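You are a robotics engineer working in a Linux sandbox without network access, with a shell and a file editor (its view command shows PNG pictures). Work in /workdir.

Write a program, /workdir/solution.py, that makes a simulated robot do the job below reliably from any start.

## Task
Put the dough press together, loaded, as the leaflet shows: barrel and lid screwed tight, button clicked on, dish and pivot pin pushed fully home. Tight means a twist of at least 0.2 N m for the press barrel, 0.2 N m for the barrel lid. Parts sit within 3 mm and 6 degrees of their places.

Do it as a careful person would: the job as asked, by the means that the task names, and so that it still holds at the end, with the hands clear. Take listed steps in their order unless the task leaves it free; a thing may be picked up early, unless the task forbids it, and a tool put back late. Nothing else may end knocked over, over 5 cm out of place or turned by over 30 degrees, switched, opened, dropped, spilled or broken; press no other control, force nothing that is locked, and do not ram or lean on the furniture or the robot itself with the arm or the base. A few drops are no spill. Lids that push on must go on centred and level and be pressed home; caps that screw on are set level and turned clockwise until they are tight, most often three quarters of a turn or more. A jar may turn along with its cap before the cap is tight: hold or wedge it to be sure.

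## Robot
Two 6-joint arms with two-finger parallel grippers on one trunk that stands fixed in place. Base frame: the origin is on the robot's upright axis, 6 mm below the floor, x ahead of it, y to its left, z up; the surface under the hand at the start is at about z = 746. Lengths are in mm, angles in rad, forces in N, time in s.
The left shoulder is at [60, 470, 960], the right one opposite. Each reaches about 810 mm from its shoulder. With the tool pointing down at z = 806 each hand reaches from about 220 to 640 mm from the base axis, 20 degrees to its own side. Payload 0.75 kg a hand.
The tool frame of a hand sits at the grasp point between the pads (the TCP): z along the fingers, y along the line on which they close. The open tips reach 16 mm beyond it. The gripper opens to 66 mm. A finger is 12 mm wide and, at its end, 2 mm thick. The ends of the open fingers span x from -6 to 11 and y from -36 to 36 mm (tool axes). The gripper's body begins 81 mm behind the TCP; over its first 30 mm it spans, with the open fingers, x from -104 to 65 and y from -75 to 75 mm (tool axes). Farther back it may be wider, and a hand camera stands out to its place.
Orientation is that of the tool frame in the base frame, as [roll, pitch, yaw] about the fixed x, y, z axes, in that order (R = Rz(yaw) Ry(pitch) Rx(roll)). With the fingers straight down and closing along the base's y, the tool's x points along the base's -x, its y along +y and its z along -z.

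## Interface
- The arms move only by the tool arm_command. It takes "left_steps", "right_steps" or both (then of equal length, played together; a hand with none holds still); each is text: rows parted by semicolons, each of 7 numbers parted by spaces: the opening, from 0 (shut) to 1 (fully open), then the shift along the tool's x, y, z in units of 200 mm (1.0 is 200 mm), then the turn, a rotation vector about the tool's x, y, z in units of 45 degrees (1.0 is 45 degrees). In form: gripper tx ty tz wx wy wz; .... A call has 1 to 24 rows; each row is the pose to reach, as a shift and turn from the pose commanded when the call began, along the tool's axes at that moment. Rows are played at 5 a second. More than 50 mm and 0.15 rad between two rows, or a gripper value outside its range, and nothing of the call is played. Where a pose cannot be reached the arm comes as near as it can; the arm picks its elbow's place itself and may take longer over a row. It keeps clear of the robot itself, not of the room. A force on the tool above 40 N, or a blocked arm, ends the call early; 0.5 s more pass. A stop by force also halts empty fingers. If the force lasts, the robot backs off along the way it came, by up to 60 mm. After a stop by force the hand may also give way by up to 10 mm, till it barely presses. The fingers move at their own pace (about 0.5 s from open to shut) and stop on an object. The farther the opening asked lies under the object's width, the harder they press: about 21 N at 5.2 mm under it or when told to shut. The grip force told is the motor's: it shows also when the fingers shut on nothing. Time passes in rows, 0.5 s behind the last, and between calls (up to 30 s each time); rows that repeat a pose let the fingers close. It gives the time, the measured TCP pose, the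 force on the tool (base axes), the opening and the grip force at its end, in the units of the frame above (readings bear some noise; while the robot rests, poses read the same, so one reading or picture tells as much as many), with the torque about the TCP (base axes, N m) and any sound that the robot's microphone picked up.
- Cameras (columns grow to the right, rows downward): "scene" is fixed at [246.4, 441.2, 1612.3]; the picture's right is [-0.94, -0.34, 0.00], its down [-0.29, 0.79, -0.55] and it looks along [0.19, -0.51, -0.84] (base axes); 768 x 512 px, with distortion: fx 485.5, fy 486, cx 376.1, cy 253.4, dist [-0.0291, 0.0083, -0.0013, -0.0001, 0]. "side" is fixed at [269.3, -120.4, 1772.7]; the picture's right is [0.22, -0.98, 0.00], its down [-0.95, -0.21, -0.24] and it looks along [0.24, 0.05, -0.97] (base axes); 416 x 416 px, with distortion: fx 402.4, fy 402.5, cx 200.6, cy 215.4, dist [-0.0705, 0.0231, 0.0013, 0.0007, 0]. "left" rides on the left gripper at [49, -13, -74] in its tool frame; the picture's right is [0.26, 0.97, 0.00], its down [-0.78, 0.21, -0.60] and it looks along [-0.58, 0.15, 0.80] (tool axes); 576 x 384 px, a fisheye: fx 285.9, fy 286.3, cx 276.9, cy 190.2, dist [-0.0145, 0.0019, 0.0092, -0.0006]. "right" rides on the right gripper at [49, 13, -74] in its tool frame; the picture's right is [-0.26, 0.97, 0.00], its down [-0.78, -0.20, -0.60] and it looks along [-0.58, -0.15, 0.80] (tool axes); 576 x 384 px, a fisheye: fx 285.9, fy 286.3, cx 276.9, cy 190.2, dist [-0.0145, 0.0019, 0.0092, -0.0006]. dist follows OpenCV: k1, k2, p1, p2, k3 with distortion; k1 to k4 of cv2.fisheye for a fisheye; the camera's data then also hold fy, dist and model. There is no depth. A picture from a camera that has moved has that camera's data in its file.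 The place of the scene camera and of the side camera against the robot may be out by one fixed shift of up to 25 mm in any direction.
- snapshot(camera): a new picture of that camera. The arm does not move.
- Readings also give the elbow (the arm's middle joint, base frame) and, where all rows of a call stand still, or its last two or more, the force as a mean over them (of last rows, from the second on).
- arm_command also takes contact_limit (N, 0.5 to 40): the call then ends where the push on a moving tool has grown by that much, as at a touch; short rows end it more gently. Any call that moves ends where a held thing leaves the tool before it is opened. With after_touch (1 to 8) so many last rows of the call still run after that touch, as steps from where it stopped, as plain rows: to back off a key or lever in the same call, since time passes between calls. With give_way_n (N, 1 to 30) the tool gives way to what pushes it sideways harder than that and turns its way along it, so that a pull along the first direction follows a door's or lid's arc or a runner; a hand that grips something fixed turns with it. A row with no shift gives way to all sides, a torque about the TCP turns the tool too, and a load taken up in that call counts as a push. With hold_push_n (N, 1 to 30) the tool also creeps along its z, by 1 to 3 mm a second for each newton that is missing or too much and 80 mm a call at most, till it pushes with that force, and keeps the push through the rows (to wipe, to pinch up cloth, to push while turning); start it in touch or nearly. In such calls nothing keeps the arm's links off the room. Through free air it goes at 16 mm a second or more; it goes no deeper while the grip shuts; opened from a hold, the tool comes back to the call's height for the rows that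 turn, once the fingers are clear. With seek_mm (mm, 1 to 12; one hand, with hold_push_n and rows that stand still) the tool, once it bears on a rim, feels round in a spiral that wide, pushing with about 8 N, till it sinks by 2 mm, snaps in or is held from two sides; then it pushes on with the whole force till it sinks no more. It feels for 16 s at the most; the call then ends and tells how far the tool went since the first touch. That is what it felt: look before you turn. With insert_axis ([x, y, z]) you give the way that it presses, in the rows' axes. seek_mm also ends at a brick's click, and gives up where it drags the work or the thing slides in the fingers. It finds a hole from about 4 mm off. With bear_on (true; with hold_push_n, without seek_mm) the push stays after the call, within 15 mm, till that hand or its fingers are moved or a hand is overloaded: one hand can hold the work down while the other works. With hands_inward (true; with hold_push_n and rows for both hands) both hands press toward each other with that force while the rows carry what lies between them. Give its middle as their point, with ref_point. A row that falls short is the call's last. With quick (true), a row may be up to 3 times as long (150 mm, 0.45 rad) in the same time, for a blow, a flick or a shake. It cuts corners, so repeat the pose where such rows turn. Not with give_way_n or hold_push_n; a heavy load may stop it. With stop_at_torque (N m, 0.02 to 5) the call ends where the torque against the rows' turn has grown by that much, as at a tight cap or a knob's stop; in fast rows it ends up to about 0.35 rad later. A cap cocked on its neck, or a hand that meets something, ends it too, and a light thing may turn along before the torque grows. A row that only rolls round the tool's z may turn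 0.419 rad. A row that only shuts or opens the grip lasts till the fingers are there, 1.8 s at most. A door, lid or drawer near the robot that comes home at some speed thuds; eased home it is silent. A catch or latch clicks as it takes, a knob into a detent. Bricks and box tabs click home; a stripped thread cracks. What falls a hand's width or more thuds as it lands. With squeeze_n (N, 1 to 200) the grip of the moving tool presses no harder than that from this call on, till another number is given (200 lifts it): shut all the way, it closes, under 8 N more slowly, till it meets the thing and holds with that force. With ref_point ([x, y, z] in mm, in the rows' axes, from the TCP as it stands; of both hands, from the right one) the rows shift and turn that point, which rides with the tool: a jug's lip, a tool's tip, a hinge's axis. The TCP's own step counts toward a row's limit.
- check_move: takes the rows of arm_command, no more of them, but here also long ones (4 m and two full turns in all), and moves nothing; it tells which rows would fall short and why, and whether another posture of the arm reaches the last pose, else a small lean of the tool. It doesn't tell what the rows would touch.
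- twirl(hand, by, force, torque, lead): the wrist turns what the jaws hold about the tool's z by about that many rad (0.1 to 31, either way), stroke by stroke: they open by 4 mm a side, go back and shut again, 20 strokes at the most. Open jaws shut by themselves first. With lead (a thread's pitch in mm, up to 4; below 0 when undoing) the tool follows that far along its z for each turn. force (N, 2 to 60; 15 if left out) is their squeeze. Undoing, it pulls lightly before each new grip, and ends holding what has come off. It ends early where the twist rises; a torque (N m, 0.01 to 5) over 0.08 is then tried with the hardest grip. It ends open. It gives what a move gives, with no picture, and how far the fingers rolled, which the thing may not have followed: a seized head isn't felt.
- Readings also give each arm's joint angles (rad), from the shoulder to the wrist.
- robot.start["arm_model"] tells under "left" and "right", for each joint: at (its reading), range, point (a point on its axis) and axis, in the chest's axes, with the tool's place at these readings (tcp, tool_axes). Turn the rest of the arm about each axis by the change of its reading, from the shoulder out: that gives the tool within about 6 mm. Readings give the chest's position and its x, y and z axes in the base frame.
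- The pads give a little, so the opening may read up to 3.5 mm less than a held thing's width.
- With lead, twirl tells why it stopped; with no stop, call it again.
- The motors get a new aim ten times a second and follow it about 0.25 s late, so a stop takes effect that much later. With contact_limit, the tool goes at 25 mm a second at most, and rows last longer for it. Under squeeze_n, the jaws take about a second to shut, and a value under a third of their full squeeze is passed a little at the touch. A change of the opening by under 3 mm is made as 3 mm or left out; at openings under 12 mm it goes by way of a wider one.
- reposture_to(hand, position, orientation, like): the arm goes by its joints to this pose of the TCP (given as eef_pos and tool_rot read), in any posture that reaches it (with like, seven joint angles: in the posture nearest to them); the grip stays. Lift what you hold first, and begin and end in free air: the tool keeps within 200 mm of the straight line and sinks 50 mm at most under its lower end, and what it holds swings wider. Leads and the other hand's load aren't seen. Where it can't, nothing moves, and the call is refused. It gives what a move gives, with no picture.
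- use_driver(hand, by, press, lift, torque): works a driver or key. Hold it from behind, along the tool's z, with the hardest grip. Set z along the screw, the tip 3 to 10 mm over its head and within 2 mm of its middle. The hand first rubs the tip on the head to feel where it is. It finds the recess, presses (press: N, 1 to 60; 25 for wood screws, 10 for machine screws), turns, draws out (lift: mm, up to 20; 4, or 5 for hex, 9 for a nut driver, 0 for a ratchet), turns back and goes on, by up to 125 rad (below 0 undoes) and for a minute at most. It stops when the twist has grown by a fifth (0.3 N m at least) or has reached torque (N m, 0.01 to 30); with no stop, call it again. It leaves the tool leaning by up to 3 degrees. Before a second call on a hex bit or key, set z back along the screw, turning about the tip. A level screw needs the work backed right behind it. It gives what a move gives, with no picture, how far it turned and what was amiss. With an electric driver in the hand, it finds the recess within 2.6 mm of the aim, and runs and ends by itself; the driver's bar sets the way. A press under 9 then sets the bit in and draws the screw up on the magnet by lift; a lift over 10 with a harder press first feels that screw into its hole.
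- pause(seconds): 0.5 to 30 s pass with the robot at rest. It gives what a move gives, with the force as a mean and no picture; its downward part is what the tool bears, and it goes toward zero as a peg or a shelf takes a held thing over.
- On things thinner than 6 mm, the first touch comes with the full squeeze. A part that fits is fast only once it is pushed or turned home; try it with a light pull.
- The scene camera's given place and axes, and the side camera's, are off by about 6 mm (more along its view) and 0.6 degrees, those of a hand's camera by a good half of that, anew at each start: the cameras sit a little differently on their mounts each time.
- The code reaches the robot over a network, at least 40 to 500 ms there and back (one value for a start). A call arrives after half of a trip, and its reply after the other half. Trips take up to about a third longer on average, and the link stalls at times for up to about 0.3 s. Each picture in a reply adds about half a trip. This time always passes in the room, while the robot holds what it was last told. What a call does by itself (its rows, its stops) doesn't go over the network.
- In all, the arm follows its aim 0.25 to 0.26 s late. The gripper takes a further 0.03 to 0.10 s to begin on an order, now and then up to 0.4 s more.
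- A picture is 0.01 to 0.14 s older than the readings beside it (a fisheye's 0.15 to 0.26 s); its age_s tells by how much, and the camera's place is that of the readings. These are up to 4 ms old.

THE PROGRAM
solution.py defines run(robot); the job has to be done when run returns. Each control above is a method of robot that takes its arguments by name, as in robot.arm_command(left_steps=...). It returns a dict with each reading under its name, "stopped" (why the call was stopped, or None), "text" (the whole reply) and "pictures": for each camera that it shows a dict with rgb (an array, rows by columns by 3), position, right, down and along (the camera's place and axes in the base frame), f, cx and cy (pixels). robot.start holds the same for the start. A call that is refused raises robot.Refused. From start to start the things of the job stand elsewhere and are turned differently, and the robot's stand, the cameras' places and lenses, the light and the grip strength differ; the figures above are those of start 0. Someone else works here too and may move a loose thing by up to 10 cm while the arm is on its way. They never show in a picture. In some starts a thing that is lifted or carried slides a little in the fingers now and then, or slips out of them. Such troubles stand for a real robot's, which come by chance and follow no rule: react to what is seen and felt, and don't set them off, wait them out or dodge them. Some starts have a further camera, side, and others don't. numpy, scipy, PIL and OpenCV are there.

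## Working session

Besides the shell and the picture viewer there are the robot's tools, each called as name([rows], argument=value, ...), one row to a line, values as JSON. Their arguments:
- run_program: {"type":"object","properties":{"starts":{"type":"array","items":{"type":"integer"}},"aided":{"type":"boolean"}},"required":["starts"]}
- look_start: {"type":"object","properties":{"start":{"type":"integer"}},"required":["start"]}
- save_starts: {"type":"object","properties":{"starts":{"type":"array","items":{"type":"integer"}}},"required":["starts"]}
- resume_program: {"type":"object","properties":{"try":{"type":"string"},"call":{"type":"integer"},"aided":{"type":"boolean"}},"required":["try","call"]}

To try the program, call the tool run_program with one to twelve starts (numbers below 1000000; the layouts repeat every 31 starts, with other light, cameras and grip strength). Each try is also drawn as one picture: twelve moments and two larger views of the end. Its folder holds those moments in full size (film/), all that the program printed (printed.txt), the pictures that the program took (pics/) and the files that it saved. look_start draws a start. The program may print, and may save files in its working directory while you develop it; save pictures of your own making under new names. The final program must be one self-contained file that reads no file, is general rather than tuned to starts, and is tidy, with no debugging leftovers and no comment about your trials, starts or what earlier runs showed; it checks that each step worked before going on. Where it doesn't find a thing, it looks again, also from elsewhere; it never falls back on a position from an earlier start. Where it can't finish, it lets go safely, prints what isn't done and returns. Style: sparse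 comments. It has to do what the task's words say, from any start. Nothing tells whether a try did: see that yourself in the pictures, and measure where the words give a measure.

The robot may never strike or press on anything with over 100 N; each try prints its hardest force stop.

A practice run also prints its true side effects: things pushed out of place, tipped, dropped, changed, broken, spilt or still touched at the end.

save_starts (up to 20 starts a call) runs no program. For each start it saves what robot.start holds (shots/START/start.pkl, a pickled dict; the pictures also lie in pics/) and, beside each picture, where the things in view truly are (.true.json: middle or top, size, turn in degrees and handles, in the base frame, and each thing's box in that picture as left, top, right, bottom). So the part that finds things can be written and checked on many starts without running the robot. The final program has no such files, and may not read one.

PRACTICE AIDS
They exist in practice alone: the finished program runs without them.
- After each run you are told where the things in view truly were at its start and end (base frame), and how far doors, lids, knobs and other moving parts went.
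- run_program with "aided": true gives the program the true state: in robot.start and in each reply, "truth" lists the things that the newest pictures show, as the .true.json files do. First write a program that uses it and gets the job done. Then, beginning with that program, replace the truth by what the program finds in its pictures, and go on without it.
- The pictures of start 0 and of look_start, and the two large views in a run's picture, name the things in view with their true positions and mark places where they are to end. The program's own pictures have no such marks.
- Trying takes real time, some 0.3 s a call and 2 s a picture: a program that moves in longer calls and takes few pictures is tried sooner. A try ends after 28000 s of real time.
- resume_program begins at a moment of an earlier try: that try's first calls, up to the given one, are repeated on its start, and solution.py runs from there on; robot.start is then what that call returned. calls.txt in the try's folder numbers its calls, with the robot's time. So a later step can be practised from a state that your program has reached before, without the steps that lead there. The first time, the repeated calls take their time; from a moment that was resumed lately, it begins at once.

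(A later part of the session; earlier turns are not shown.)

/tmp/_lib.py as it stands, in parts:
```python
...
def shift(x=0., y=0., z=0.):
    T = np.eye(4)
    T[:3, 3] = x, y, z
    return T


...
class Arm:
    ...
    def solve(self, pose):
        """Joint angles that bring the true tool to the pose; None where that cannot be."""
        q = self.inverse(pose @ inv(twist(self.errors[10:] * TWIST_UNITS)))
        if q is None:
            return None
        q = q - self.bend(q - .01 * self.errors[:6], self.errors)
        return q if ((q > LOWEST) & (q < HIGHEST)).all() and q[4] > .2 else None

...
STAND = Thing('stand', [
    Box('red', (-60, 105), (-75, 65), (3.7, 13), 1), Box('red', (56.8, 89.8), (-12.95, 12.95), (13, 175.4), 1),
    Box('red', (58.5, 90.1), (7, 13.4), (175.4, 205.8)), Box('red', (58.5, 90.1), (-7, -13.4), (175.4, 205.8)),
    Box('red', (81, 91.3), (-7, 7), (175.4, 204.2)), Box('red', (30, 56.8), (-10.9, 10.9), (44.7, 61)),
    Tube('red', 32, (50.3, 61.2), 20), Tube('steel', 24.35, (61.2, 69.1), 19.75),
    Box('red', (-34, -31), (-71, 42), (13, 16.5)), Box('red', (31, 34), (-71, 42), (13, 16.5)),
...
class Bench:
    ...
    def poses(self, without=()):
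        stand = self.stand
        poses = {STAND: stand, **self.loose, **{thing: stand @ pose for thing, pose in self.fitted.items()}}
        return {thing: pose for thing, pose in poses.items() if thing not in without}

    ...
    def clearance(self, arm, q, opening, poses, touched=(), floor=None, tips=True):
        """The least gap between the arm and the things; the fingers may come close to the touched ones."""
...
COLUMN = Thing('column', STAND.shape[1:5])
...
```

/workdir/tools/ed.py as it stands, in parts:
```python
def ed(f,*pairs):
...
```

```bash
cd /workdir && cat src/k_stand.py src/l_steps.py src/y_debug.py dev/t_asm.py dev/t1.py
```

```text
# ---------------------------------------------------------------- bringing the stand within reach of both hands
# It is too heavy to lift: shut fingers tow it by its ring, or turn it by a push near a corner.

WORK_PLACE = np.array([390., 35., -75.])
BALANCE, FOOT_SPREAD = np.array([33., -3, 0]), 80.
LANE = Thing('dish lane', [Box('none', (-30, 30), (-140, -75), (0, 20))])
FINGERTIPS = Thing('fingertips', [Tube('none', 18, (0, 20))])
COLUMN = Thing('column', STAND.shape[1:5])
# Points on the base's sides, and the inward direction there.
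PUSH_POINTS = [((x, y, 0), (0, -np.sign(y), 0)) for x in (-44, 89) for y in (-75, 65)]
PUSH_POINTS += [((x, y, 0), (-np.sign(x), 0, 0)) for x in (-60, 105) for y in (-59, 49)]


class Stroke:
    """The stand's poses during one push, with the fingertips' place at each."""

    def __init__(self, poses, tips):
        self.poses, self.tips = poses, np.array(tips)
        self.zones = [(STAND, pose) for pose in poses[:2:-2] + poses[-1:]] + [(FINGERTIPS, shift(*tip)) for tip in tips[::3]]

    def hand(self, bench, without=()):
        """The cost, the arm and the tool's attitude that suit the stroke best."""
        options, obstacles = [], bench.poses(without)
        checks = np.linspace(0, len(self.poses) - 1, 4).astype(int)
        ways = unit(self.tips[[1, -1]] - self.tips[[0, -2]])
        for arm, azimuth, tilt, roll in itertools.product(bench.arms, range(-90, 91, 22), (2, 14, 24, 34, 45), (0, -45, 45)):
            attitude = aimed((0, 0, 0), arm.bearing(self.tips[0]) + rad(azimuth), rad(tilt), rad(roll)) @ shift(-3.6, 0, -16)
            tools = [shift(*self.tips[i] + UP * up) @ attitude for i in (0, -1) for up in (0, HOVER)]
            if all(norm(place(tool, -200 * UP) - arm.shoulder) < 605 for tool in tools):
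                dragging = np.maximum(.2 - ways @ attitude[:3, 2], 0).max()
                options.append((max(strain(arm, tool) for tool in tools) + 12 * dragging ** 2, arm, attitude))
        for cost, arm, attitude in sorted(options, key=lambda option: option[0]):
            if cost < 8 and all(bench.clearance(arm, arm.solve(shift(*self.tips[i]) @ attitude), 0, {
                    **obstacles, STAND: self.poses[i], COLUMN: self.poses[i]}, [STAND]) > 11 for i in checks):
                return cost, arm, attitude
        return np.inf, None, None


def tow(stand, goal):
    count = 1 + int(norm(goal - stand[:2, 3]) / 8)
    step, poses = np.r_[goal - stand[:2, 3], 0] / count, [stand]
    for _ in range(count):
        lever = -poses[-1][:3, :3] @ BALANCE
        poses.append(shift(*step) @ poses[-1] @ rz(np.cross(lever, step)[2] / (FOOT_SPREAD ** 2 + lever @ lever)))
    tips = [pose[:3, 3] + 49 * UP for pose in poses]
    return Stroke(poses[:1] + poses, tips + [tips[-1] + 9 * unit(step)])


def shove(stand, point, inward, angle):
    centre = shift(*BALANCE + np.cross(UP, inward) * FOOT_SPREAD ** 2 / np.cross(point - BALANCE, inward)[2])
    poses = [stand @ centre @ rz(part) @ inv(centre) for part in np.linspace(0, angle, 2 + int(abs(angle) / .05))]
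    return Stroke(poses[:1] + poses, [place(pose, point - np.array(inward) * gap + 6 * UP)
                                      for pose, gap in zip(poses[:1] + poses, [18] + [4] * len(poses))])


def in_the_way(bench, zones, margin):
    return [thing for thing, pose in bench.poses([STAND]).items()
            if min(footprint_gap(*zone, place(pose, thing.points)).min() for zone in zones) < margin]


def work_place(bench):
    return shift(*WORK_PLACE[:2], bench.table) @ rz(rad(WORK_PLACE[2]))


def turn_left_over(bench, stand):
    """By how much the stand would still have to turn after being towed to the work place."""
    goal = work_place(bench)
    return wrap(heading(goal) - heading(tow(stand, goal[:2, 3]).poses[-1]))


def next_stroke(bench):
    stand, goal, options = bench.stand, work_place(bench), []
    needed, middle = turn_left_over(bench, stand), place(goal, BALANCE) + (25, 0, 0)
    for aside in (0, 14, -14):
        if abs(needed) < rad(10):
            options.append((abs(aside) / 20, tow(stand, goal[:2, 3] + (0, aside))))
        elif norm(place(stand, BALANCE) - middle - (0, 3 * aside, 0)) > 35:
            options.append((4.5 + abs(aside) / 20, tow(stand, (middle - stand[:3, :3] @ BALANCE)[:2] + (0, 3 * aside))))
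    for (point, inward), most in itertools.product(PUSH_POINTS, sorted({min(abs(needed), rad(most)) for most in (20, 35, 55)})):
        if np.cross(point - BALANCE, inward)[2] * needed > 0 and abs(needed) > rad(6):
            stroke = shove(stand, point, inward, np.sign(needed) * most)
            astray = norm(place(stroke.poses[-1], BALANCE) - middle)
            options.append((1 + astray / 50 + 3 * min(abs(needed) - most, 1 - most) + 9 * (abs(needed) < rad(10)), stroke))
    best = (np.inf,)
    for cost, stroke in sorted(options, key=lambda option: option[0]):
        near = in_the_way(bench, stroke.zones, 18)
        movable = [thing for thing in near if thing.grasps and thing not in (DOUGH, PIN)]
        corners = np.concatenate([place(pose, STAND.points) for pose in stroke.poses[:0:-3]])
        cost += .5 * len(movable) + 2 * (len(near) - len(movable)) + max(place(goal, STAND.points)[:, 0].min() - 8 - corners[:, 0].min(), 0) / 3
        cost += 20 * len(set(in_the_way(bench, stroke.zones, 4)) - set(movable))
        if cost < best[0]:
            best = min(best, (cost + stroke.hand(bench, movable)[0] / 2, stroke, movable), key=lambda option: option[0])
    if best[0] == np.inf:
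        raise Trouble('no way to move the stand')
    note('STROKE', 'tow' if best[1].tips[0][2] > bench.table + 30 else 'shove', round(deg(needed)), 'cost', best[0], best[1].poses[-1][:2, 3], deg(heading(best[1].poses[-1])))  #D
    return best[1:]


def make_stroke(bench, stroke):
    _, arm, attitude = stroke.hand(bench)
    if arm is None:
        return
    tools = [shift(*tip) @ attitude for tip in stroke.tips]
    note('hand', arm.side, attitude[:3, 2])  #D
    arm.opening = OPEN / 2
    bench.travel(arm, shift(z=HOVER) @ tools[0])
    fit = View(bench, arm).find_press((4, 4, 3, .5, .5, 2))
    if fit.score < .4:
        raise Trouble('the stand is not where it was')
    arm.opening = 0
    arm.glide(shift(z=25) @ tools[0], 5, .6)
    arm.glide(tools[0], 6)
    tell(STAND)  #D
    try:
        for part in np.array_split(tools, 1 + len(tools) // 6):
            arm.follow([arm.solve(tool) for tool in part])
            note('pushed', arm.tool()[:3, 3] - part[-1][:3, 3], arm.force, arm.moment, (arm.aim - arm.q) * 1000)  #D
            tell(STAND)  #D
    finally:
        done = norm(np.array(tools)[:, :3, 3] - arm.tool()[:3, 3], axis=1).argmin()
        bench.calibration.disturb(15, .3, stroke.poses[done] @ inv(stroke.poses[0]))
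        arm.relax()
        back = shift(*4 * unit(stroke.tips[-2] - stroke.tips[-1])) @ arm.tool()
        arm.glide(back)
        arm.glide(shift(z=HOVER) @ back, 12, .3)
    tell(STAND)  #D
    if not measure_stand(bench, arm, 1):
        raise Trouble('the stand is not where it was put')


def place_stand(bench):
    goal = work_place(bench)
    for _ in range(14):
        miss = np.r_[(bench.stand - goal)[:2, 3], deg(heading(inv(goal) @ bench.stand))]
        if (abs(miss) < [14, 22, 11]).all():
            return
        stroke, movable = next_stroke(bench)
        angles = np.linspace(0, -turn_left_over(bench, stroke.poses[-1]), 6)
        later = [(STAND, goal @ shift(*BALANCE) @ rz(angle) @ shift(*-BALANCE)) for angle in angles] + [(LANE, goal)]
        for thing in movable:
            zones = stroke.zones + later + tow(stroke.poses[-1], goal[:2, 3]).zones + [(STAND, bench.stand)]
            set_aside(bench, thing, zones, bench.loose[thing][:2, 3])
        make_stroke(bench, stroke)
    raise Trouble('the stand did not come to its place')
# ---------------------------------------------------------------- the steps of the leaflet

SEATS = {DISH: shift(0, -19.8, 13), DIE: shift(z=65.3), BARREL: shift(z=99.2), DOUGH: shift(z=79.7), PLUNGER: shift(z=119.7),
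         LID: shift(z=130.3), BUTTON: shift(z=169.3), LEVER: PIVOT @ inv(LEVER_HOLE), PIN: PIVOT @ rz(np.pi / 2) @ shift(-5)}


def fetch(bench, thing, way):
    """Picks the thing up with a grasp that suits its seat, setting it aside first if there is none.

    Gives the arm and the seat, turned as suits that arm. way gives the tool poses that lead to the seated one.
    """
    seats, known = [bench.stand @ SEATS[thing] @ twin for twin in thing.twins], {}

    def placing(arm, grasp):
        key = arm, grasp.tobytes()
        if key not in known:
            known[key] = best_tool(bench, arm, thing, grasp, seats, way)
        return known[key]

    for _ in range(3):
        plans = [(cost + 2 * placing(arm, grasp)[0], arm, grasp, tool) for cost, arm, grasp, tool in grips(bench, thing, bench.loose[thing])]
        cost, arm, grasp, tool = min(plans, key=lambda plan: plan[0], default=[np.inf] * 4)
        if cost < np.inf:
            note('FETCH', thing.name, arm.side, 'tilt', deg(np.arctan2(grasp[2, 0], -grasp[2, 2])), 'cost', cost)  #D
            pick(bench, thing, arm, grasp, tool)
            return arm, inv(bench.stand) @ placing(arm, grasp)[1] @ inv(grasp)
        set_aside(bench, thing, [(STAND, bench.stand), (LANE, bench.stand)], (340, 0), lambda *grip: placing(*grip)[0] < np.inf)
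    raise Trouble(f'no way to bring the {thing.name} to its place')


def sight(bench, arm, wide=True):
    """Measures the held thing and the press in one picture; gives the stand's pose as this arm must take it here."""
    view = View(bench, arm)
    view.find_held()
    fit = view.find_press((1.5, 1.5, 1.5, .35, .35, .35), wide)
    return fit.world if fit.score > .4 else bench.stand


def line_up(bench, arm, seat, entry):
    """Brings the held thing to rest just over where it first meets the press; gives the seated tool pose."""
    bench.travel(arm, shift(z=entry + 30) @ carrying(arm, bench.stand @ seat))
    arm.glide(shift(z=entry + 14) @ carrying(arm, bench.stand @ seat), 6, .6)
    for height in (9, 4):
        tool = carrying(arm, sight(bench, arm) @ seat)
        arm.glide(shift(z=entry + height) @ tool, 2, .6)
    arm.glide(shift(z=entry + 2) @ tool, 2, .6)
    return tool


def from_above(entry):
    return lambda tool: [shift(z=entry + 30) @ tool]
import pickle, time
LOG = []
np.set_printoptions(precision=2, suppress=True, linewidth=200)
OUT = []
TRUTH = {}


def save_log():
    pictures = [l for l in LOG if l[0] == 'snap']
    for l in pictures:
        if not isinstance(l[3]['rgb'], bytes):
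            l[3]['rgb'] = cv2.imencode('.jpg', l[3]['rgb'], [cv2.IMWRITE_JPEG_QUALITY, 97, cv2.IMWRITE_JPEG_SAMPLING_FACTOR, 0x111111])[1].tobytes()
    pickle.dump(LOG, open('log.pkl', 'wb'))


def sound(reply):
    return ' '.join(l for l in reply['text'].split('\n') if not l.startswith(('left', 'right', 'chest', 't:')))


def note(*words):
    if OUT:
        print(CALLS[0], *(f'{w:.2f}' if isinstance(w, float) else w for w in words), file=OUT[0], flush=True)


CALLS = [0]


class Counting:
    def __init__(self, robot):
        self.robot, self.start, self.Refused = robot, robot.start, robot.Refused
        self.keep(robot.start)
        OUT.append(open('out.txt', 'w'))

    def keep(self, reply):
        TRUTH.update({t['name']: t for t in reply.get('truth', [])})
        return reply

    def __getattr__(self, name):
        def call(**words):
            CALLS[0] += 1
            return self.keep(getattr(self.robot, name)(**words))
        return call


def record(fit):
    o = fit.outline
    good = (abs(fit.miss) < 1.2) & (fit.trust > .08) if hasattr(fit, 'miss') and len(fit.miss) == len(o.pixels) else np.zeros(len(o.pixels), bool)
    return dict(pixels=o.pixels.astype(np.float32), crease=o.kind == 'crease', good=good, pose=fit.pose, score=fit.score)


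NAMES = {STAND: 'dough press stand', DISH: 'catch dish', DIE: 'noodle die', BARREL: 'press barrel', DOUGH: 'dough roll', PLUNGER: 'plunger', LID: 'barrel lid',
         BUTTON: 'thrust button', LEVER: 'press lever', PIN: 'pivot pin', CRADLE: 'pin cradle', SAUCER: 'dough saucer', LEAFLET: 'leaflet'}


def true_poses(truth):
    z = truth['dough press stand']['foot_top_z'][0]
    out = {}
    for thing, name in NAMES.items():
        t = truth.get('pivot pin' if thing is CRADLE else name)
        if t:
            ground = shift(*t['centre'][:2], z) @ rz(rad(t['yaw']))
            extra = {STAND: shift(-22.5, 5), PIN: rz(np.pi / 2), CRADLE: rz(np.pi / 2), DOUGH: shift(z=5), LEAFLET: rz(np.pi / 2) @ shift(-96)}.get(thing, np.eye(4))
            out[thing] = ground @ extra @ thing.rest
    return out


def tell(*things):
    if 'dough press stand' in TRUTH:
        S = true_poses(TRUTH)[STAND]
        for thing in things:
            t = TRUTH[NAMES[thing]]
            if thing is STAND:
                note('TRUE stand', S[:3, 3], t['yaw'], 'tilt', t['tilt'])
            else:
                note('TRUE', thing.name, place(inv(S), t['centre']).round(1), 'yaw', round(deg(wrap(rad(t['yaw']) - heading(S)))), 'tilt', t['tilt'], np.array(t['foot_top_z']) - S[2, 3])
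import os, glob as _g


def peek(bench, arm, point=(0, 0, 120), tilt=62, dist=230):
    o = bench.other(arm)
    for d, az in ((dist, 0), (dist, 20), (dist, -20), (dist + 50, 0), (dist + 100, 0)):
        T = gazing(o, place(bench.stand, point), az, tilt, d); q = o.solve(T)
        if q is not None and bench.clearance(o, q, OPEN, {**bench.poses(), HAND: arm.tool()}, floor=20) > 22:
            o.opening = OPEN
            if abs(q - o.q).max() > .05: bench.travel(o, T, alone=False)
            return View(bench, o)


def checkpoint(bench, step):
    names = lambda d: {t.name: p for t, p in d.items()}
    arms = [{k: (v.name if k == 'held' and v else v) for k, v in vars(a).items() if k not in ('robot', 'reply')} for a in bench.arms]
    t = max(a.reply['t'] for a in bench.arms)
    pickle.dump(dict(step=step, calls=CALLS[0], key=np.r_[bench.left.q, bench.right.q], t=t, arms=arms, loose=names(bench.loose), fitted=names(bench.fitted), ground=bench.ground,
                     state=bench.calibration.state, cov=bench.calibration.covariance), open(f'cp_{CALLS[0]}_{step}.pkl', 'wb'))
    note('CHECKPOINT', step, t); save_log()


def begin(robot):
    robot = Counting(robot)
    if robot.start['t'] > 1:
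        robot.start.setdefault('pictures', {})
        for s in ('left', 'right'):
            robot.start['pictures'][s] = pickle.load(open('/workdir/shots/0/start.pkl', 'rb'))['pictures'][s]
        bench = Bench(robot); key = np.r_[bench.left.q, bench.right.q]
        cp = min((pickle.load(open(f, 'rb')) for f in _g.glob('/workdir/runs/*/cp_*.pkl')), key=lambda c: 100 * abs(c['key'] - key).max() + abs(c['t'] - robot.start['t']))
        note('RESUME', cp['step'], cp['t'], robot.start['t'], abs(cp['key'] - key).max() * 1000)
        by = {t.name: t for t in NAMES}; CALLS[0] = cp['calls']
        for a, d in zip(bench.arms, cp['arms']):
            vars(a).update(d); a.held = a.held and by[a.held]
        bench.loose, bench.fitted = ({by[k]: v for k, v in cp[w].items()} for w in ('loose', 'fitted'))
        bench.calibration = Calibration(bench.arms, np.eye(4)); bench.calibration.state, bench.calibration.covariance, bench.ground = cp['state'], cp['cov'], cp['ground']
        return bench, cp['step']
    bench = Bench(robot)
    for a in bench.arms:
        note('mount', find_mount(a, Picture(robot.start['pictures'][a.side])))
    for a in bench.arms[::-1]:
        a.restart(a.solve(aimed((340, -a.sign * 440, 1060), 0, 0)))
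    robot.snapshot(camera='scene')
    P = true_poses(TRUTH); bench.calibration = Calibration(bench.arms, P.pop(STAND)); bench.loose = P
    bench.ground = ConvexHull(np.concatenate([place(p, t.points)[:, :2] for t, p in bench.poses([LEAFLET]).items()])).equations
    for a in bench.arms:
        note('views', measure_stand(bench, a, 5))
    return bench, 'start'


def refresh(bench):
    P = true_poses(TRUTH); D = bench.stand @ inv(P[STAND])
    for t in list(bench.loose) + [LEAFLET] * (LEAFLET in P):
        if t not in bench.loose or norm((P[t] - bench.loose[t])[:2, 3]) > 15:
            note('MOVED', t.name); bench.loose[t] = P[t]


def drive(robot, steps):
    bench, done = begin(robot); names = ['start'] + [s.__name__ for s in steps]
    try:
        for s in steps[names.index(done):]:
            note('=====', s.__name__); refresh(bench); s(bench)
            bench.left.send([bench.left.order]); checkpoint(bench, s.__name__)
    except Exception as e:
        import traceback; note(traceback.format_exc()); print('FAILED', s.__name__, repr(e))
    save_log()
def dish(bench):
    back = bench.stand[:3, 1]
    arm, seat = fetch(bench, DISH, lambda tool: [shift(*UP * up - 80 * back) @ tool for up in (5, 40)])
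    bench.travel(arm, carrying(arm, bench.stand @ shift(0, -80, 40) @ seat))
    arm.glide(carrying(arm, bench.stand @ shift(0, -80, 12) @ seat), 8, .6)
    S = sight(bench, arm)
    arm.glide(carrying(arm, S @ shift(0, -70, 7) @ seat), 4, .6)
    S = sight(bench, arm); tell(DISH)
    for y, z in ((-60, 1), (-40, 1), (-20, 1), (-10, 1), (-3, 1), (0, 1), (3, 1), (6, 1)):
        arm.glide(carrying(arm, S @ shift(0, y, z) @ seat), 4); tell(DISH)
    sight(bench, arm); peek(bench, arm, (0, 0, 30), 50)
    release(bench, arm, DISH); tell(DISH, STAND)
    bench.fitted[DISH] = SEATS[DISH]


def vertical(bench, thing, entry, depths, z):
    arm, seat = fetch(bench, thing, from_above(entry))
    tool = line_up(bench, arm, seat, entry); tell(thing)
    peek(bench, arm, (0, 0, z))
    for d in depths:
        miss = arm.glide(shift(z=d) @ tool, 2); tell(thing)
        if miss[2] > 3.5: break
    sight(bench, arm); peek(bench, arm, (0, 0, z))
    release(bench, arm, thing); tell(thing, STAND)
    bench.fitted[thing] = SEATS[thing]
    peek(bench, arm, (0, 0, z))


def die(bench): vertical(bench, DIE, 4, (3, 1, -1, -3, -5), 70)
def barrel(bench): vertical(bench, BARREL, 18.5, (17, 14, 11, 8, 5, 2, -1, -4), 90)


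def run(robot): drive(robot, [place_stand, dish, die, barrel])
```

```bash
cd /workdir && cat dev/fake.py dev/plan_all.py tools/build.py tools/ed.py tools/L.py tools/mont.py; python3 tools/lay.py
```

```text
import sys; sys.path.insert(0,'/workdir/tools')
import L
from L import *
CLOCK=[0.]
def _send(self,orders,**o):
    last=self.order
    for q in orders:
        d=untwist(inv(self.links(last)[-1])@self.links(q)[-1]); CLOCK[0]+=.2*max(1,np.ceil(norm(d[:3])/47),np.ceil(norm(d[3:])/.145)); last=q
    CLOCK[0]+=.8
    self.order=orders[-1]; self.q=self.aim; self.pose=self.tool()
    if self.opening: self.width=self.opening
    elif not self.held:
        p=(self.tool()@PAD)[:3,3][None]; P=B[0].poses()
        t=min((t for t in P if t.width),key=lambda t:t.gap(P[t],p)); self.width=t.width
def _restart(self,q): self.q=self.aim=self.order=q; self.pose=self.tool()
class FF:
    score=1.;count=100
class FV:
    def __init__(s,bench,arm): s.bench,s.arm=bench,arm; CLOCK[0]+=.8; PICS[0]+=1
    def find(s,shape,pose,*a,**k): f=FF(); f.world=pose; return f
    def find_press(s,*a,**k): return s.find(0,s.bench.stand)
    def find_held(s,*a,**k): return FF()
B=[None]; PICS=[0]
Arm.send=_send; Arm.restart=_restart; L.View=FV; Calibration.update=lambda *a:True
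def fake(n,out=None,jit=None):
    b=Bench(FakeRobot(n)); B[0]=b; CLOCK[0]=0; PICS[0]=0
    P=true_poses(truth(n))
    if jit is not None: P={k:jit@v for k,v in P.items()}
    b.calibration=Calibration(b.arms,P.pop(STAND)); b.loose=P
    b.ground=ConvexHull(np.concatenate([place(p,t.points)[:,:2] for t,p in b.poses([LEAFLET]).items()])).equations
    OUT[:]=[out] if out else []
    return b
def top(b,label='',sc=.55):
    im=np.full((int(620*sc),int(1000*sc),3),255,np.uint8); f=lambda P:np.c_[(520-P[:,1])*sc,(790-P[:,0])*sc].astype(np.int32)
    g=np.array([(x,y) for x in range(170,790,10) for y in range(-480,520,10)])
    for u in f(g[(g@b.ground[:,:2].T+b.ground[:,2]).max(1)<0]): cv2.circle(im,tuple(int(v) for v in u),3,(230,230,230),-1)
    for t,p in b.poses().items():
        P=f(place(p,t.points)); cv2.polylines(im,[cv2.convexHull(P)],True,(0,0,200) if t is STAND else (0,0,0),1); cv2.putText(im,t.name[:3],tuple(int(v) for v in P.mean(0)-[10,0]),0,.35,(200,0,0))
    for a in b.arms:
        cv2.polylines(im,[f(np.array([T[:3,3] for T in a.links(a.q)]))],False,(0,150,0),1)
    cv2.putText(im,label,(5,12),0,.45,(0,0,0)); return im
import sys; sys.path.insert(0,'/workdir/dev')
from fake import *
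import io,traceback
from multiprocessing import Pool
exec(open('/workdir/dev/t_asm.py').read()+open('/workdir/dev/t1.py').read(),vars(L)); L.peek=lambda *a:0
def one(n):
    o=io.StringIO(); b=fake(n,o); t=time.time()
    try:
        place_stand(b)
        if os.environ.get('S'): raise Trouble('done')
        o.seek(0); o.truncate()
        for s in (L.dish,L.die,L.barrel): s(b)
        for th,e in((DOUGH,58),(PLUNGER,18),(LID,46),(BUTTON,8),(LEVER,20)): L.vertical(b,th,e,(0,),100)
        r='ok'
    except Trouble as e: r=str(e)+' @'+'>'.join(f.name for f in traceback.extract_tb(e.__traceback__)[1:])
    print(n,r,'%.0fs sim %.0f'%(time.time()-t,CLOCK[0]),' '.join('~'*('ASIDE' in l)+l.split()[2]+('(%s%.0f)'%(l.split()[3][0],float(l.split()[5])) if 'FETCH' in l else '') +(l.split()[3] if 'STROKE' in l else '') for l in o.getvalue().split('\n') if 'ASIDE' in l or 'FETCH' in l or 'STROKE' in l),flush=True)
    return None if r=='ok' else top(b,f'{n} {r}')
with Pool(2) as p: I=[i for i in p.map(one,[int(a) for a in sys.argv[1:]] or range(31),1) if i is not None]
if I: mont(I[:9],3,'/workdir/v/m.png')
import sys,glob,re
def build(final=False,tail=()):
    out=[]
    for f in sorted(glob.glob('/workdir/src/*.py')):
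        if final and f.split('/')[-1].startswith('y_'): continue
        s=open(f).read().rstrip('\n')
        if final: s='\n'.join(l for l in s.split('\n') if not l.endswith('#D'))
        out.append(s)
    out+=[open(t).read() for t in tail]
    return '\n\n\n'.join(out).rstrip('\n')+'\n'
if __name__=='__main__':
    a=sys.argv[1:]; src=build('final' in a,[x for x in a if x.endswith('.py')]); compile(src,'solution.py','exec')
    open('/workdir/solution.py','w').write(src); print(len(src.split('\n')),'lines')
def ed(f,*pairs):
    p='/workdir/'+(f if '/' in f else __import__('glob').glob('/workdir/src/'+f+'*')[0][9:]); s=open(p).read()
    for a,b in zip(pairs[::2],pairs[1::2]):
        if isinstance(a,tuple):
            i=s.index(a[0]); j=s.index(a[1],i) if a[1] else len(s); s=s[:i]+b+s[j:]
        else:
            assert s.count(a)==1,(f,s.count(a),a); s=s.replace(a,b)
    open(p,'w').write(s)
import os; os.environ['OMP_NUM_THREADS']=os.environ['OPENBLAS_NUM_THREADS']='1'
import sys,pickle,glob,json,time; sys.path[:0]=['/workdir/tools']
import build as _b
_s=_b.build(); open('/tmp/_lib.py','w').write(_s); exec(compile(_s,'/tmp/_lib.py','exec'),globals())
from mont import mont
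from lay import truth
np.set_printoptions(precision=2,suppress=True,linewidth=170)
def snaps(run): return [l for l in pickle.load(open(glob.glob(f'/workdir/runs/{run}*')[0]+'/log.pkl','rb')) if l[0]=='snap']
def rpose(r,h): return frame(Rotation.from_euler('xyz',r[h+'_tool_rot']).as_matrix(),r[h+'_eef_pos'])
def draw(pic,fits,sc=3,box=None,size=None,flip=True):
    fits=fits if isinstance(fits,list) else [fits]
    U=np.concatenate([(f.outline if hasattr(f,'outline') else f).pixels for f in fits]+[np.zeros((0,2))])
    if box is None: box=(*np.maximum(U.min(0)-10,0),*np.minimum(U.max(0)+10,pic.size)) if len(U) else (0,0,*pic.size)
    if size: sc=size/max(box[2]-box[0],box[3]-box[1])
    im=cv2.resize((255*(pic.data['rgb'][:,:,::-1]/255.)**.7).astype(np.uint8),None,fx=sc,fy=sc,interpolation=cv2.INTER_CUBIC)
    for f in fits:
        o=f.outline if hasattr(f,'outline') else f
        for j,(u,kd) in enumerate(zip(o.pixels,o.kind)):
            good=hasattr(f,'miss') and len(f.miss)==len(o.pixels) and abs(f.miss[j])<1.2 and f.trust[j]>.08
            cv2.circle(im,tuple(int(v) for v in (u+.5)*sc*16-8),16,((0,255,0) if kd!='crease' else (255,255,0)) if good else (255,0,255),-1,cv2.LINE_AA,4)
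    b=(np.array(box)*sc).astype(int); im=im[b[1]:b[3],b[0]:b[2]]
    return (im[::-1,::-1] if flip else im).copy()
def bundle(make,par,views,free,rounds=6,R=3,sig=.8,spread=(10,10,10,5,5,5),step=3.1,quiet=False):
    """views: dict(p=Picture,T=pose in cam,T0=prior,b=blockers,kw=extra args of make,g=group id sharing a pose correction)"""
    Pr=np.diag(1/(np.array(spread,float)*[1,1,1,1.75,1.75,1.75])**2); m=len(free)
    for v in views: v.setdefault('T0',v['T'])
    for it in range(rounds):
        H=np.eye(m)*.5; g=np.zeros(m); G={}; tot=[]
        for i,v in enumerate(views):
            kw=v.get('kw',{}); p,T=v['p'],v['T']; sh=make(par,**kw); S=Outline(p,sh,T,v.get('b',()),step)
            if len(S.points)<5: continue
            pos,w=S.candidates(p,R); eye=inv(T)[:3,3]
            f=lambda T,P:((p.project(place(T,P))-S.pixels)*S.normal).sum(1)
            A=np.array([(f(T@twist(d*TWIST_UNITS*1e-3),S.points)-f(T@twist(-d*TWIST_UNITS*1e-3),S.points))/2e-3 for d in np.eye(6)]).T; B=[]
            for k in free:
                P2=np.concatenate([e[0] for s in make({**par,k:par[k]+1e-4},**kw) for e in s.edges(eye,step)])
                B.append(f(T,P2[S.keep])/1e-4 if len(P2)==len(S.keep) else np.zeros(len(A)))
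            B=np.array(B).T; B[np.abs(B)>60]=0
            q=w/(1+(pos/sig)**2)**2; r=pos[np.arange(len(q)),q.argmax(1)]; q=q.max(1); tot.append(((abs(r)<1.2)&(q>.08)).mean()); q=q/sig**2
            e=G.setdefault(v.get('g',i),dict(aa=Pr.copy(),ab=0,ar=-Pr@(untwist(inv(v['T0'])@T)/TWIST_UNITS),v=[]))
            e['aa']+=A.T@(A*q[:,None]); e['ab']+=A.T@(B*q[:,None]); e['ar']+=A.T@(q*r); e['v'].append(v)
            H+=B.T@(B*q[:,None]); g+=B.T@(q*r)
        for e in G.values(): e['i']=inv(e['aa']); H-=e['ab'].T@e['i']@e['ab']; g-=e['ab'].T@e['i']@e['ar']
        d=np.linalg.solve(H,g)
        for k,x in zip(free,d): par[k]+=x
        for e in G.values():
            for v in e['v']: v['T']=v['T']@twist(e['i']@(e['ar']-e['ab']@d)*TWIST_UNITS)
    if not quiet: print('inl %.2f'%np.mean(tot),' '.join(f'{k}={par[k]:.2f}({s:.2f})' for k,s in zip(free,np.sqrt(np.diag(inv(H))))))
def log(run): return pickle.load(open(glob.glob(f'/workdir/runs/{run}')[0]+'/log.pkl','rb'))
class FakeRobot:
    def __init__(s,n): s.start=pickle.load(open(f'/workdir/shots/{n}/start.pkl','rb'))
import sys,cv2,numpy as np
def mont(files,cols,out,scale=1.0,labels=None):
    ims=[cv2.imread(f) if isinstance(f,str) else f for f in files]
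    h=max(i.shape[0] for i in ims);w=max(i.shape[1] for i in ims)
    rows=(len(ims)+cols-1)//cols
    M=np.zeros((rows*h,cols*w,3),np.uint8)
    for k,i in enumerate(ims):
        i=i.copy()
        if labels: cv2.putText(i,str(labels[k]),(4,16),0,0.55,(0,255,255),1,cv2.LINE_AA)
        M[k//cols*h:k//cols*h+i.shape[0],k%cols*w:k%cols*w+i.shape[1]]=i
    if scale!=1: M=cv2.resize(M,None,fx=scale,fy=scale,interpolation=cv2.INTER_CUBIC if scale>1 else cv2.INTER_AREA)
    cv2.imwrite(out,M)
if __name__=='__main__':
    mont(sys.argv[4:],int(sys.argv[2]),sys.argv[1],float(sys.argv[3]),[f.split('/')[-1][:-4] for f in sys.argv[4:]])
['dough press stand', 'catch dish', 'noodle die', 'press barrel', 'dough roll', 'plunger', 'barrel lid', 'thrust button', 'press lever', 'pivot pin', 'leaflet']
 0 S z746 |558,-52,-101|458,271,-40|495,123|376,-3,116|599,165|412,-390|410,-108|627,77|608,-269,-75|511,-209,-115| ---  []
 1 S z734 |454,145,-36|336,417,70|281,46|238,292,-14|475,403|328,-47|265,-144|606,-121|507,-109,-78|433,-94,-84|726,107,-83 ['blue tiffin tin']
 2 S z747 |506,50,-79|509,222,-85|361,18|668,106,60|627,330|425,-95|357,-194|361,188|646,-95,-97|559,-219,-120| ---  ['pink tray']
 3 S z748 |478,78,-113|317,337,-101|448,322|576,358,70|470,469|329,77|411,-94|340,-27|635,-22,-84|533,-102,-75|785,196,-93 
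 4 S z732 |474,119,-156|423,331,158|318,210|648,35,-93|557,281|332,-106|464,-76|377,-46|610,-126,-89|327,-196,-101| ---  
 5 S z744 |428,53,84|521,240,94|342,374|378,245,-93|462,365|297,159|273,-168|275,43|552,-161,-99|456,-167,-126| ---  
 6 S z741 |546,27,-85|291,255,170|402,37|270,64,158|423,233|291,-33|398,-176|289,-144|516,-252,-76|314,-253,-89| ---  
 7 S z737 |534,44,-85|593,223,78|433,396|385,115,-130|538,339|392,-204|376,-79|667,115|665,-58,-100|499,-113,-122| ---  
 8 S z746 |545,44,153|327,312,1|421,277|358,126,34|529,256|340,-2|379,-239|421,-116|535,-233,-93|465,-274,-97| ---  
 9 S z748 |381,22,172|409,331,-169|599,169|633,43,106|591,318|356,188|328,-188|439,185|595,-128,-120|478,-204,-111| ---  
10 S z748 |464,6,-93|316,68,-69|386,222|507,166,-61|584,285|325,-126|473,-182|587,164|581,-217,-72|359,-238,-62|762,77,-94 
11 S z736 |460,-56,-92|303,89,145|313,-71|576,101,127|455,232|453,95|605,-357|271,-285|602,-183,-96|423,-282,-123|762,47,-94 
12 S z734 |387,135,-178|261,389,-77|262,137|306,280,-174|449,292|236,20|418,-13|205,-91|513,-140,-88|394,-117,-112|675,182,-102 
13 S z749 |548,-45,-103|423,121,-5|336,7|691,-68,-144|603,216|367,-90|383,-186|490,-175|677,-274,-92|539,-270,-129| ---  
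14 S z745 |434,-93,58|362,294,49|370,180|524,100,98|495,236|280,-125|320,-282|260,4|606,-167,-70|460,-293,-112| ---  
15 S z742 |544,120,-8|336,244,-160|570,264|493,-48,129|472,273|237,67|377,30|360,132|609,-124,-79|488,-262,-117| ---  
16 S z732 |477,100,9|296,314,12|389,244|612,277,-125|420,355|274,-68|236,-186|237,75|497,-147,-113|362,-203,-113|678,-50,-93 
17 S z747 |591,105,-132|312,370,-176|289,-6|519,-72,-2|457,304|311,154|400,-49|423,-217|607,-207,-107|342,-185,-117| ---  
18 S z733 |454,86,-28|341,364,-172|292,135|648,46,-118|489,282|342,-188|527,-91|427,-205|653,-119,-89|395,-94,-92| ---  
19 S z733 |549,51,59|263,68,-26|372,99|370,282,20|520,236|379,-19|244,-229|393,-170|540,-178,-130|336,-261,-98| ---  
20 S z738 |594,38,-8|444,308,-124|442,161|391,55,100|623,197|445,-86|365,-206|472,32|580,-150,-116|478,-191,-126| ---  
21 S z732 |529,160,-88|426,422,-81|373,253|334,102,-12|561,342|350,-124|473,-16|616,-184|541,-44,-95|443,-136,-101| ---  
22 S z738 |486,87,91|377,326,-98|270,254|307,105,-83|505,271|362,-61|264,-122|377,201|519,-200,-109|375,-186,-129| ---  
23 S z749 |533,63,-59|279,242,94|354,159|259,102,5|415,304|351,-43|465,-297|457,-215|569,-174,-99|371,-188,-92| ---  
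24 S z733 |387,71,-128|283,323,-102|284,227|566,194,-17|424,269|498,-149|573,-26|458,-277|593,-211,-76|401,-135,-85| ---  
25 S z743 |519,12,-4|365,284,-130|475,156|327,64,82|540,264|348,-295|360,-166|286,150|558,-208,-77|445,-247,-123| ---  
26 S z748 |512,53,156|355,345,25|329,93|286,229,15|479,257|320,-271|273,-185|310,-18|561,-183,-109|443,-124,-126| ---  
27 S z742 |410,-26,1|326,221,113|613,-63|592,121,-87|485,190|266,82|462,-383|258,-101|580,-207,-78|389,-176,-85| ---  
28 S z742 |315,261,-13|292,403,76|568,102|559,343,-134|459,458|288,103|327,-107|510,-84|435,52,-58|326,-24,-90| ---  
29 S z738 |272,86,-115|282,280,4|531,47|461,222,87|399,336|434,-12|315,-93|410,-81|527,-173,-85|368,-197,-130| ---  
30 S z745 |556,106,-158|372,16,47|304,224|353,355,-123|559,272|334,-227|393,-124|480,-207|630,-173,-107|513,-132,-110| ---  
31 S z746 |558,-52,-101|458,271,-40|495,123|376,-3,116|599,165|412,-390|410,-109|627,77|608,-270,-75|510,-209,-115| ---  
32 S z734 |454,145,-36|336,417,70|281,46|238,292,-14|475,403|328,-47|265,-144|606,-121|507,-109,-78|433,-94,-84| ---  
33 S z747 |506,50,-79|509,222,-85|361,18|668,106,60|627,330|425,-95|357,-194|361,188|646,-95,-97|559,-219,-120| ---  
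34 S z748 |478,78,-113|317,337,-101|448,323|576,359,70|470,469|329,77|411,-94|340,-27|635,-22,-84|533,-101,-75| ---  
35 S z732 |474,119,-156|423,331,158|318,210|648,35,-93|557,281|332,-106|464,-76|377,-46|610,-126,-89|327,-196,-101| ---  
36 S z744 |428,53,84|521,240,94|342,374|378,245,-93|462,365|297,159|273,-168|275,43|552,-161,-99|456,-167,-126| ---  
37 S z741 |546,27,-85|291,255,170|402,37|270,64,158|423,233|291,-33|398,-176|289,-144|516,-252,-76|314,-253,-89| ---  
38 S z737 |534,44,-85|593,223,78|433,396|385,115,-130|538,340|392,-204|376,-79|667,115|665,-58,-100|499,-112,-122| ---  
39 S z746 |545,44,153|327,312,1|421,277|358,126,34|529,256|340,-2|379,-239|421,-116|535,-233,-93|465,-274,-97|768,-137,-90 
```

View /workdir/start0/pics/000_scene.png

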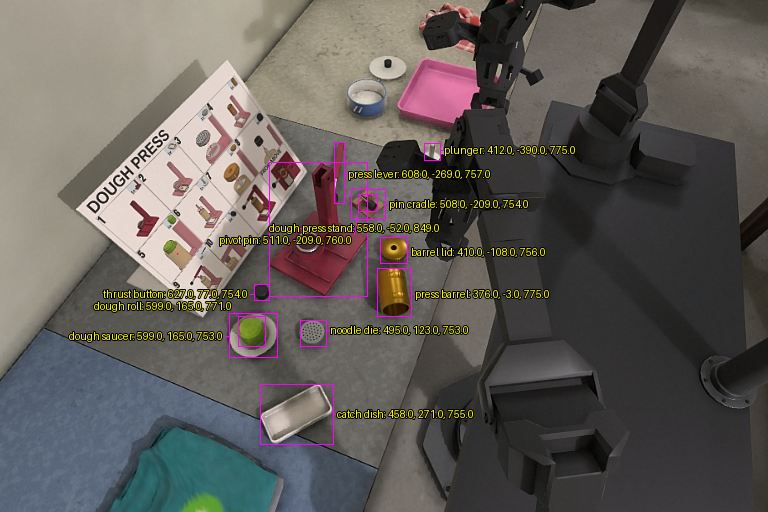

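```bash
cd /workdir && ls runs v; cat shots/10/pics/000_scene.true.json | head -c 3500; ls runs/011_start6 runs/011_start6/film
```

```text
runs:
003_start3
004_start20
005_start9
006_start9
007_start16
008_start12
008_start22
008_start6
009_start13
009_start2
009_start9
010_start29
011_start16
011_start5
011_start6

v:
m.png
m2.png
{"time_s": 0.0, "things": [{"name": "dough press stand", "centre": [464.0, 6.0, 851.0], "size": [165.0, 140.0, 206.0], "yaw": -93.0, "tilt": 0, "foot_top_z": [748.0, 954.0], "box": [284, 198, 391, 340]}, {"name": "catch dish", "centre": [316.0, 68.0, 757.0], "size": [56.0, 115.0, 17.0], "yaw": -69.0, "tilt": 0, "foot_top_z": [748.0, 765.0], "box": [390, 242, 440, 296]}, {"name": "noodle die", "centre": [386.0, 222.0, 756.0], "size": [49.0, 49.0, 14.0], "yaw": -91.0, "tilt": 0, "foot_top_z": [748.0, 763.0], "box": [430, 332, 458, 359]}, {"name": "dough roll", "centre": [584.0, 285.0, 773.0], "size": [44.0, 43.0, 40.0], "yaw": -94.0, "tilt": 0, "foot_top_z": [753.0, 793.0], "box": [367, 425, 395, 459]}, {"name": "plunger", "centre": [325.0, -126.0, 777.0], "size": [49.0, 49.0, 57.0], "yaw": 132.0, "tilt": 0, "foot_top_z": [748.0, 805.0], "box": [340, 195, 363, 223]}, {"name": "press lever", "centre": [581.0, -217.0, 760.0], "size": [191.0, 28.0, 28.0], "yaw": -72.0, "tilt": 2, "foot_top_z": [742.0, 777.0], "box": [188, 224, 263, 272]}, {"name": "pivot pin", "centre": [359.0, -238.0, 762.0], "size": [20.0, 20.0, 51.0], "yaw": -62.0, "tilt": 90, "foot_top_z": [751.0, 774.0], "box": [302, 177, 317, 196]}, {"name": "press barrel", "centre": [507.0, 166.0, 777.0], "size": [58.0, 58.0, 76.0], "yaw": -61.0, "tilt": 90, "foot_top_z": [748.0, 806.0], "box": [345, 335, 398, 382]}, {"name": "barrel lid", "centre": [473.0, -182.0, 758.0], "size": [58.0, 58.0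, 19.0], "yaw": -94.0, "tilt": 0, "foot_top_z": [749.0, 768.0], "box": [264, 218, 293, 243]}, {"name": "thrust button", "centre": [587.0, 164.0, 757.0], "size": [29.0, 29.0, 16.0], "yaw": -128.0, "tilt": 0, "foot_top_z": [748.0, 765.0], "box": [326, 380, 343, 400]}, {"name": "pin cradle", "centre": [357.0, -241.0, 756.0], "size": [50.0, 60.0, 16.0], "yaw": -61.0, "tilt": 0, "foot_top_z": [748.0, 764.0], "box": [293, 178, 325, 202]}, {"name": "dough saucer", "centre": [584.0, 285.0, 755.0], "size": [90.0, 90.0, 13.0], "yaw": -94.0, "tilt": 0, "foot_top_z": [748.0, 761.0], "box": [353, 416, 409, 474]}, {"name": "blue tiffin tin", "centre": [542.0, -476.0, 769.0], "size": [103.0, 138.0, 42.0], "yaw": -3.0, "tilt": 0, "foot_top_z": [748.0, 790.0], "box": [156, 142, 206, 185]}, {"name": "pink tray", "centre": [339.0, -560.0, 763.0], "size": [225.0, 220.0, 30.0], "yaw": -93.0, "tilt": 0, "foot_top_z": [748.0, 778.0], "box": [181, 68, 299, 153]}, {"name": "leaflet", "centre": [762.0, 77.0, 881.0], "size": [420.0, 193.0, 265.0], "yaw": -94.0, "tilt": 0, "foot_top_z": [748.0, 1014.0], "box": [73, 259, 336, 521]}]}runs/011_start6:
calls.txt
film
film.png
log.pkl
out.txt
pics
printed.txt
solution.py

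runs/011_start6/film:
00_0s.png
01_12s.png
02_29s.png
03_46s.png
04_62s.png
05_74s.png
06_85s.png
07_95s.png
08_109s.png
09_125s.png
10_141s.png
11_155s.png
```

```bash
cd /workdir && cat > /tmp/e.py <<'EOF'
import sys; sys.path.insert(0,'/workdir/tools')
from ed import ed
ed('k_',("        for cost, arm, attitude in sorted(options","        return np.inf, None, None"),'''        for cost, arm, attitude in sorted(options, key=lambda option: option[0]):
            path = [arm.solve(shift(*tip) @ attitude) for tip in self.tips] if cost < 8 else [None]
            if all(q is not None for q in path) and all(bench.clearance(
                    arm, path[i], 0, {**obstacles, STAND: self.poses[i], COLUMN: self.poses[i]}, [STAND]) > 11 for i in checks):
                return cost, arm, attitude
''')
EOF
python3 /tmp/e.py; python3 dev/plan_all.py 10 24 6 5 9; python3 tools/build.py dev/t_asm.py dev/t1.py
```

```text
10 ok 5s sim 361 dish(l-0) die(l15) barrel(l55) dough(l-12) plunger(r-22) lid(r30) button(l-12) lever(r30)
24 ok 7s sim 378 dish(l-0) die(l15) barrel(l65) dough(l-12) plunger(r-22) lid(l-42) button(r-22) lever(r30)
6 ok 7s sim 452 dish(l-0) die(r30) barrel(l-12) dough(l-12) plunger(l-12) lid(r30) button(r-22) lever(r30)
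9 ok 8s sim 405 dish(l-0) die(l-22) barrel(l45) dough(l-12) plunger(l-12) lid(r30) button(l-12) lever(r-32)
5 ok 18s sim 642 dish(l-0) die(l15) barrel(l-12) dough(l-12) plunger(l-12) lid(l-32) button(l-12) ~lever lever(r-32)
1580 lines
```

run_program(starts=[10,24,9], aided=true)

```text
start 10: the program ran to its end; ended at 294 s after 171 calls; force stops 0; side effects: none; picture: runs/012_start10/film.png
truly, at the start (base frame, mm): dough press stand middle [464.0, 6.0, 851.0], turned -93.0 degrees; catch dish middle [316.0, 68.0, 757.0], turned -69.0 degrees; noodle die middle [386.0, 222.0, 756.0], turned -91.0 degrees; dough roll middle [584.0, 285.0, 773.0], turned -94.0 degrees; plunger middle [325.0, -126.0, 777.0], turned 132.0 degrees; press lever middle [581.0, -217.0, 760.0], turned -72.0 degrees; pivot pin middle [359.0, -238.0, 762.0], turned -62.0 degrees; press barrel middle [507.0, 166.0, 777.0], turned -61.0 degrees; barrel lid middle [473.0, -182.0, 758.0], turned -94.0 degrees; thrust button middle [587.0, 164.0, 757.0], turned -128.0 degrees; pin cradle middle [357.0, -241.0, 756.0], turned -61.0 degrees; dough saucer middle [584.0, 285.0, 755.0], turned -94.0 degrees; blue tiffin tin middle [542.0, -476.0, 769.0], turned -3.0 degrees; pink tray middle [339.0, -560.0, 763.0], turned -93.0 degrees; leaflet middle [762.0, 77.0, 881.0], turned -94.0 degrees
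truly, at the end (base frame, mm): dough press stand middle [405.0, 20.0, 851.0], turned -73.0 degrees; catch dish middle [383.0, 36.0, 772.0], turned -73.0 degrees; noodle die middle [404.0, 43.0, 821.0], turned 47.0 degrees; dough roll middle [584.0, 285.0, 773.0], turned -94.0 degrees; plunger middle [325.0, -126.0, 777.0], turned 132.0 degrees; press lever middle [581.0, -217.0, 760.0], turned -72.0 degrees; pivot pin middle [359.0, -238.0, 762.0], turned -62.0 degrees; press barrel middle [404.0, 44.0, 848.0], turned 47.0 degrees; barrel lid middle [473.0, -182.0, 758.0], turned -94.0 degrees; thrust button middle [587.0, 164.0, 757.0], turned -128.0 degrees; pin cradle middle [357.0, -241.0, 756.0], turned -61.0 degrees; dough saucer middle [584.0, 285.0, 755.0], turned -94.0 degrees; leaflet middle [762.0, 77.0, 881.0], turned -94.0 degrees; blue tiffin tin middle [542.0, -476.0, 769.0], turned -3.0 degrees

start 24: the program ran to its end; ended at 99 s after 38 calls; force stops 1, the hardest at 40 N; side effects: none; picture: runs/012_start24/film.png
truly, at the start (base frame, mm): dough press stand middle [387.0, 71.0, 836.0], turned -128.0 degrees; catch dish middle [283.0, 323.0, 742.0], turned -102.0 degrees; noodle die middle [284.0, 227.0, 740.0], turned -80.0 degrees; dough roll middle [424.0, 269.0, 758.0], turned -93.0 degrees; plunger middle [498.0, -149.0, 762.0], turned 81.0 degrees; press lever middle [593.0, -211.0, 744.0], turned -76.0 degrees; pivot pin middle [401.0, -135.0, 747.0], turned -85.0 degrees; press barrel middle [566.0, 194.0, 762.0], turned -17.0 degrees; barrel lid middle [573.0, -26.0, 743.0], turned 0.0 degrees; thrust button middle [458.0, -277.0, 741.0], turned 138.0 degrees; dough saucer middle [424.0, 269.0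, 740.0], turned -93.0 degrees; pin cradle middle [399.0, -137.0, 741.0], turned -84.0 degrees; folded teal t-shirt middle [399.0, 517.0, 763.0]; folded grey t-shirt middle [394.0, 510.0, 743.0]
truly, at the end (base frame, mm): dough press stand middle [396.0, 65.0, 836.0], turned -121.0 degrees; catch dish middle [283.0, 323.0, 742.0], turned -102.0 degrees; noodle die middle [284.0, 227.0, 740.0], turned -80.0 degrees; dough roll middle [424.0, 269.0, 758.0], turned -93.0 degrees; plunger middle [498.0, -149.0, 762.0], turned 81.0 degrees; press lever middle [593.0, -211.0, 744.0], turned -76.0 degrees; pivot pin middle [401.0, -135.0, 747.0], turned -85.0 degrees; press barrel middle [566.0, 194.0, 762.0], turned -17.0 degrees; barrel lid middle [573.0, -26.0, 743.0], turned 0.0 degrees; thrust button middle [458.0, -277.0, 741.0], turned 138.0 degrees; pin cradle middle [399.0, -137.0, 741.0], turned -84.0 degrees; pink tray middle [388.0, -578.0, 748.0], turned -85.0 degrees; dough saucer middle [424.0, 269.0, 740.0], turned -93.0 degrees; blue tiffin tin middle [578.0, -467.0, 754.0], turned 5.0 degrees; tiffin lid middle [591.0, -627.0, 747.0], turned -85.0 degrees
FAILED place_stand Trouble('the left arm stopped: stopped in row 6 (left hand): the force on the tool passed its limit at 40 N (the readings are from after the stop); the commanded pose is now the measured one')

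start 9: the program ran to its end; ended at 393 s after 203 calls; force stops 0; side effects: none; picture: runs/012_start9/film.png
truly, at the start (base frame, mm): dough press stand middle [381.0, 22.0, 851.0], turned 172.0 degrees; catch dish middle [409.0, 331.0, 757.0], turned -169.0 degrees; noodle die middle [599.0, 169.0, 755.0], turned 66.0 degrees; dough roll middle [591.0, 318.0, 773.0], turned -84.0 degrees; plunger middle [356.0, 188.0, 777.0], turned -16.0 degrees; press lever middle [595.0, -128.0, 759.0], turned -120.0 degrees; pivot pin middle [478.0, -204.0, 762.0], turned -111.0 degrees; press barrel middle [633.0, 43.0, 777.0], turned 106.0 degrees; barrel lid middle [328.0, -188.0, 758.0], turned -174.0 degrees; thrust button middle [439.0, 185.0, 756.0], turned -92.0 degrees; pin cradle middle [475.0, -204.0, 756.0], turned -110.0 degrees
truly, at the end (base frame, mm): dough press stand middle [403.0, 21.0, 851.0], turned -71.0 degrees; catch dish middle [381.0, 37.0, 772.0], turned -71.0 degrees; noodle die middle [400.0, 45.0, 820.0], turned 79.0 degrees; dough roll middle [591.0, 318.0, 773.0], turned -84.0 degrees; plunger middle [283.0, 147.0, 777.0], turned -16.0 degrees; press lever middle [595.0, -128.0, 759.0], turned -120.0 degrees; pivot pin middle [478.0, -204.0, 762.0], turned -112.0 degrees; press barrel middle [401.0, 44.0, 854.0], turned 61.0 degrees; barrel lid middle [328.0, -188.0, 758.0], turned -174.0 degrees; thrust button middle [439.0, 185.0, 756.0], turned -92.0 degrees; pin cradle middle [475.0, -204.0, 756.0], turned -110.0 degrees; dough saucer middle [591.0, 318.0, 755.0], turned -84.0 degrees; blue tiffin tin middle [604.0, -413.0, 769.0], turned 1.0 degrees; leaflet middle [818.0, 154.0, 881.0], turned -92.0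 degrees; pink tray middle [408.0, -512.0, 763.0], turned -89.0 degrees
```

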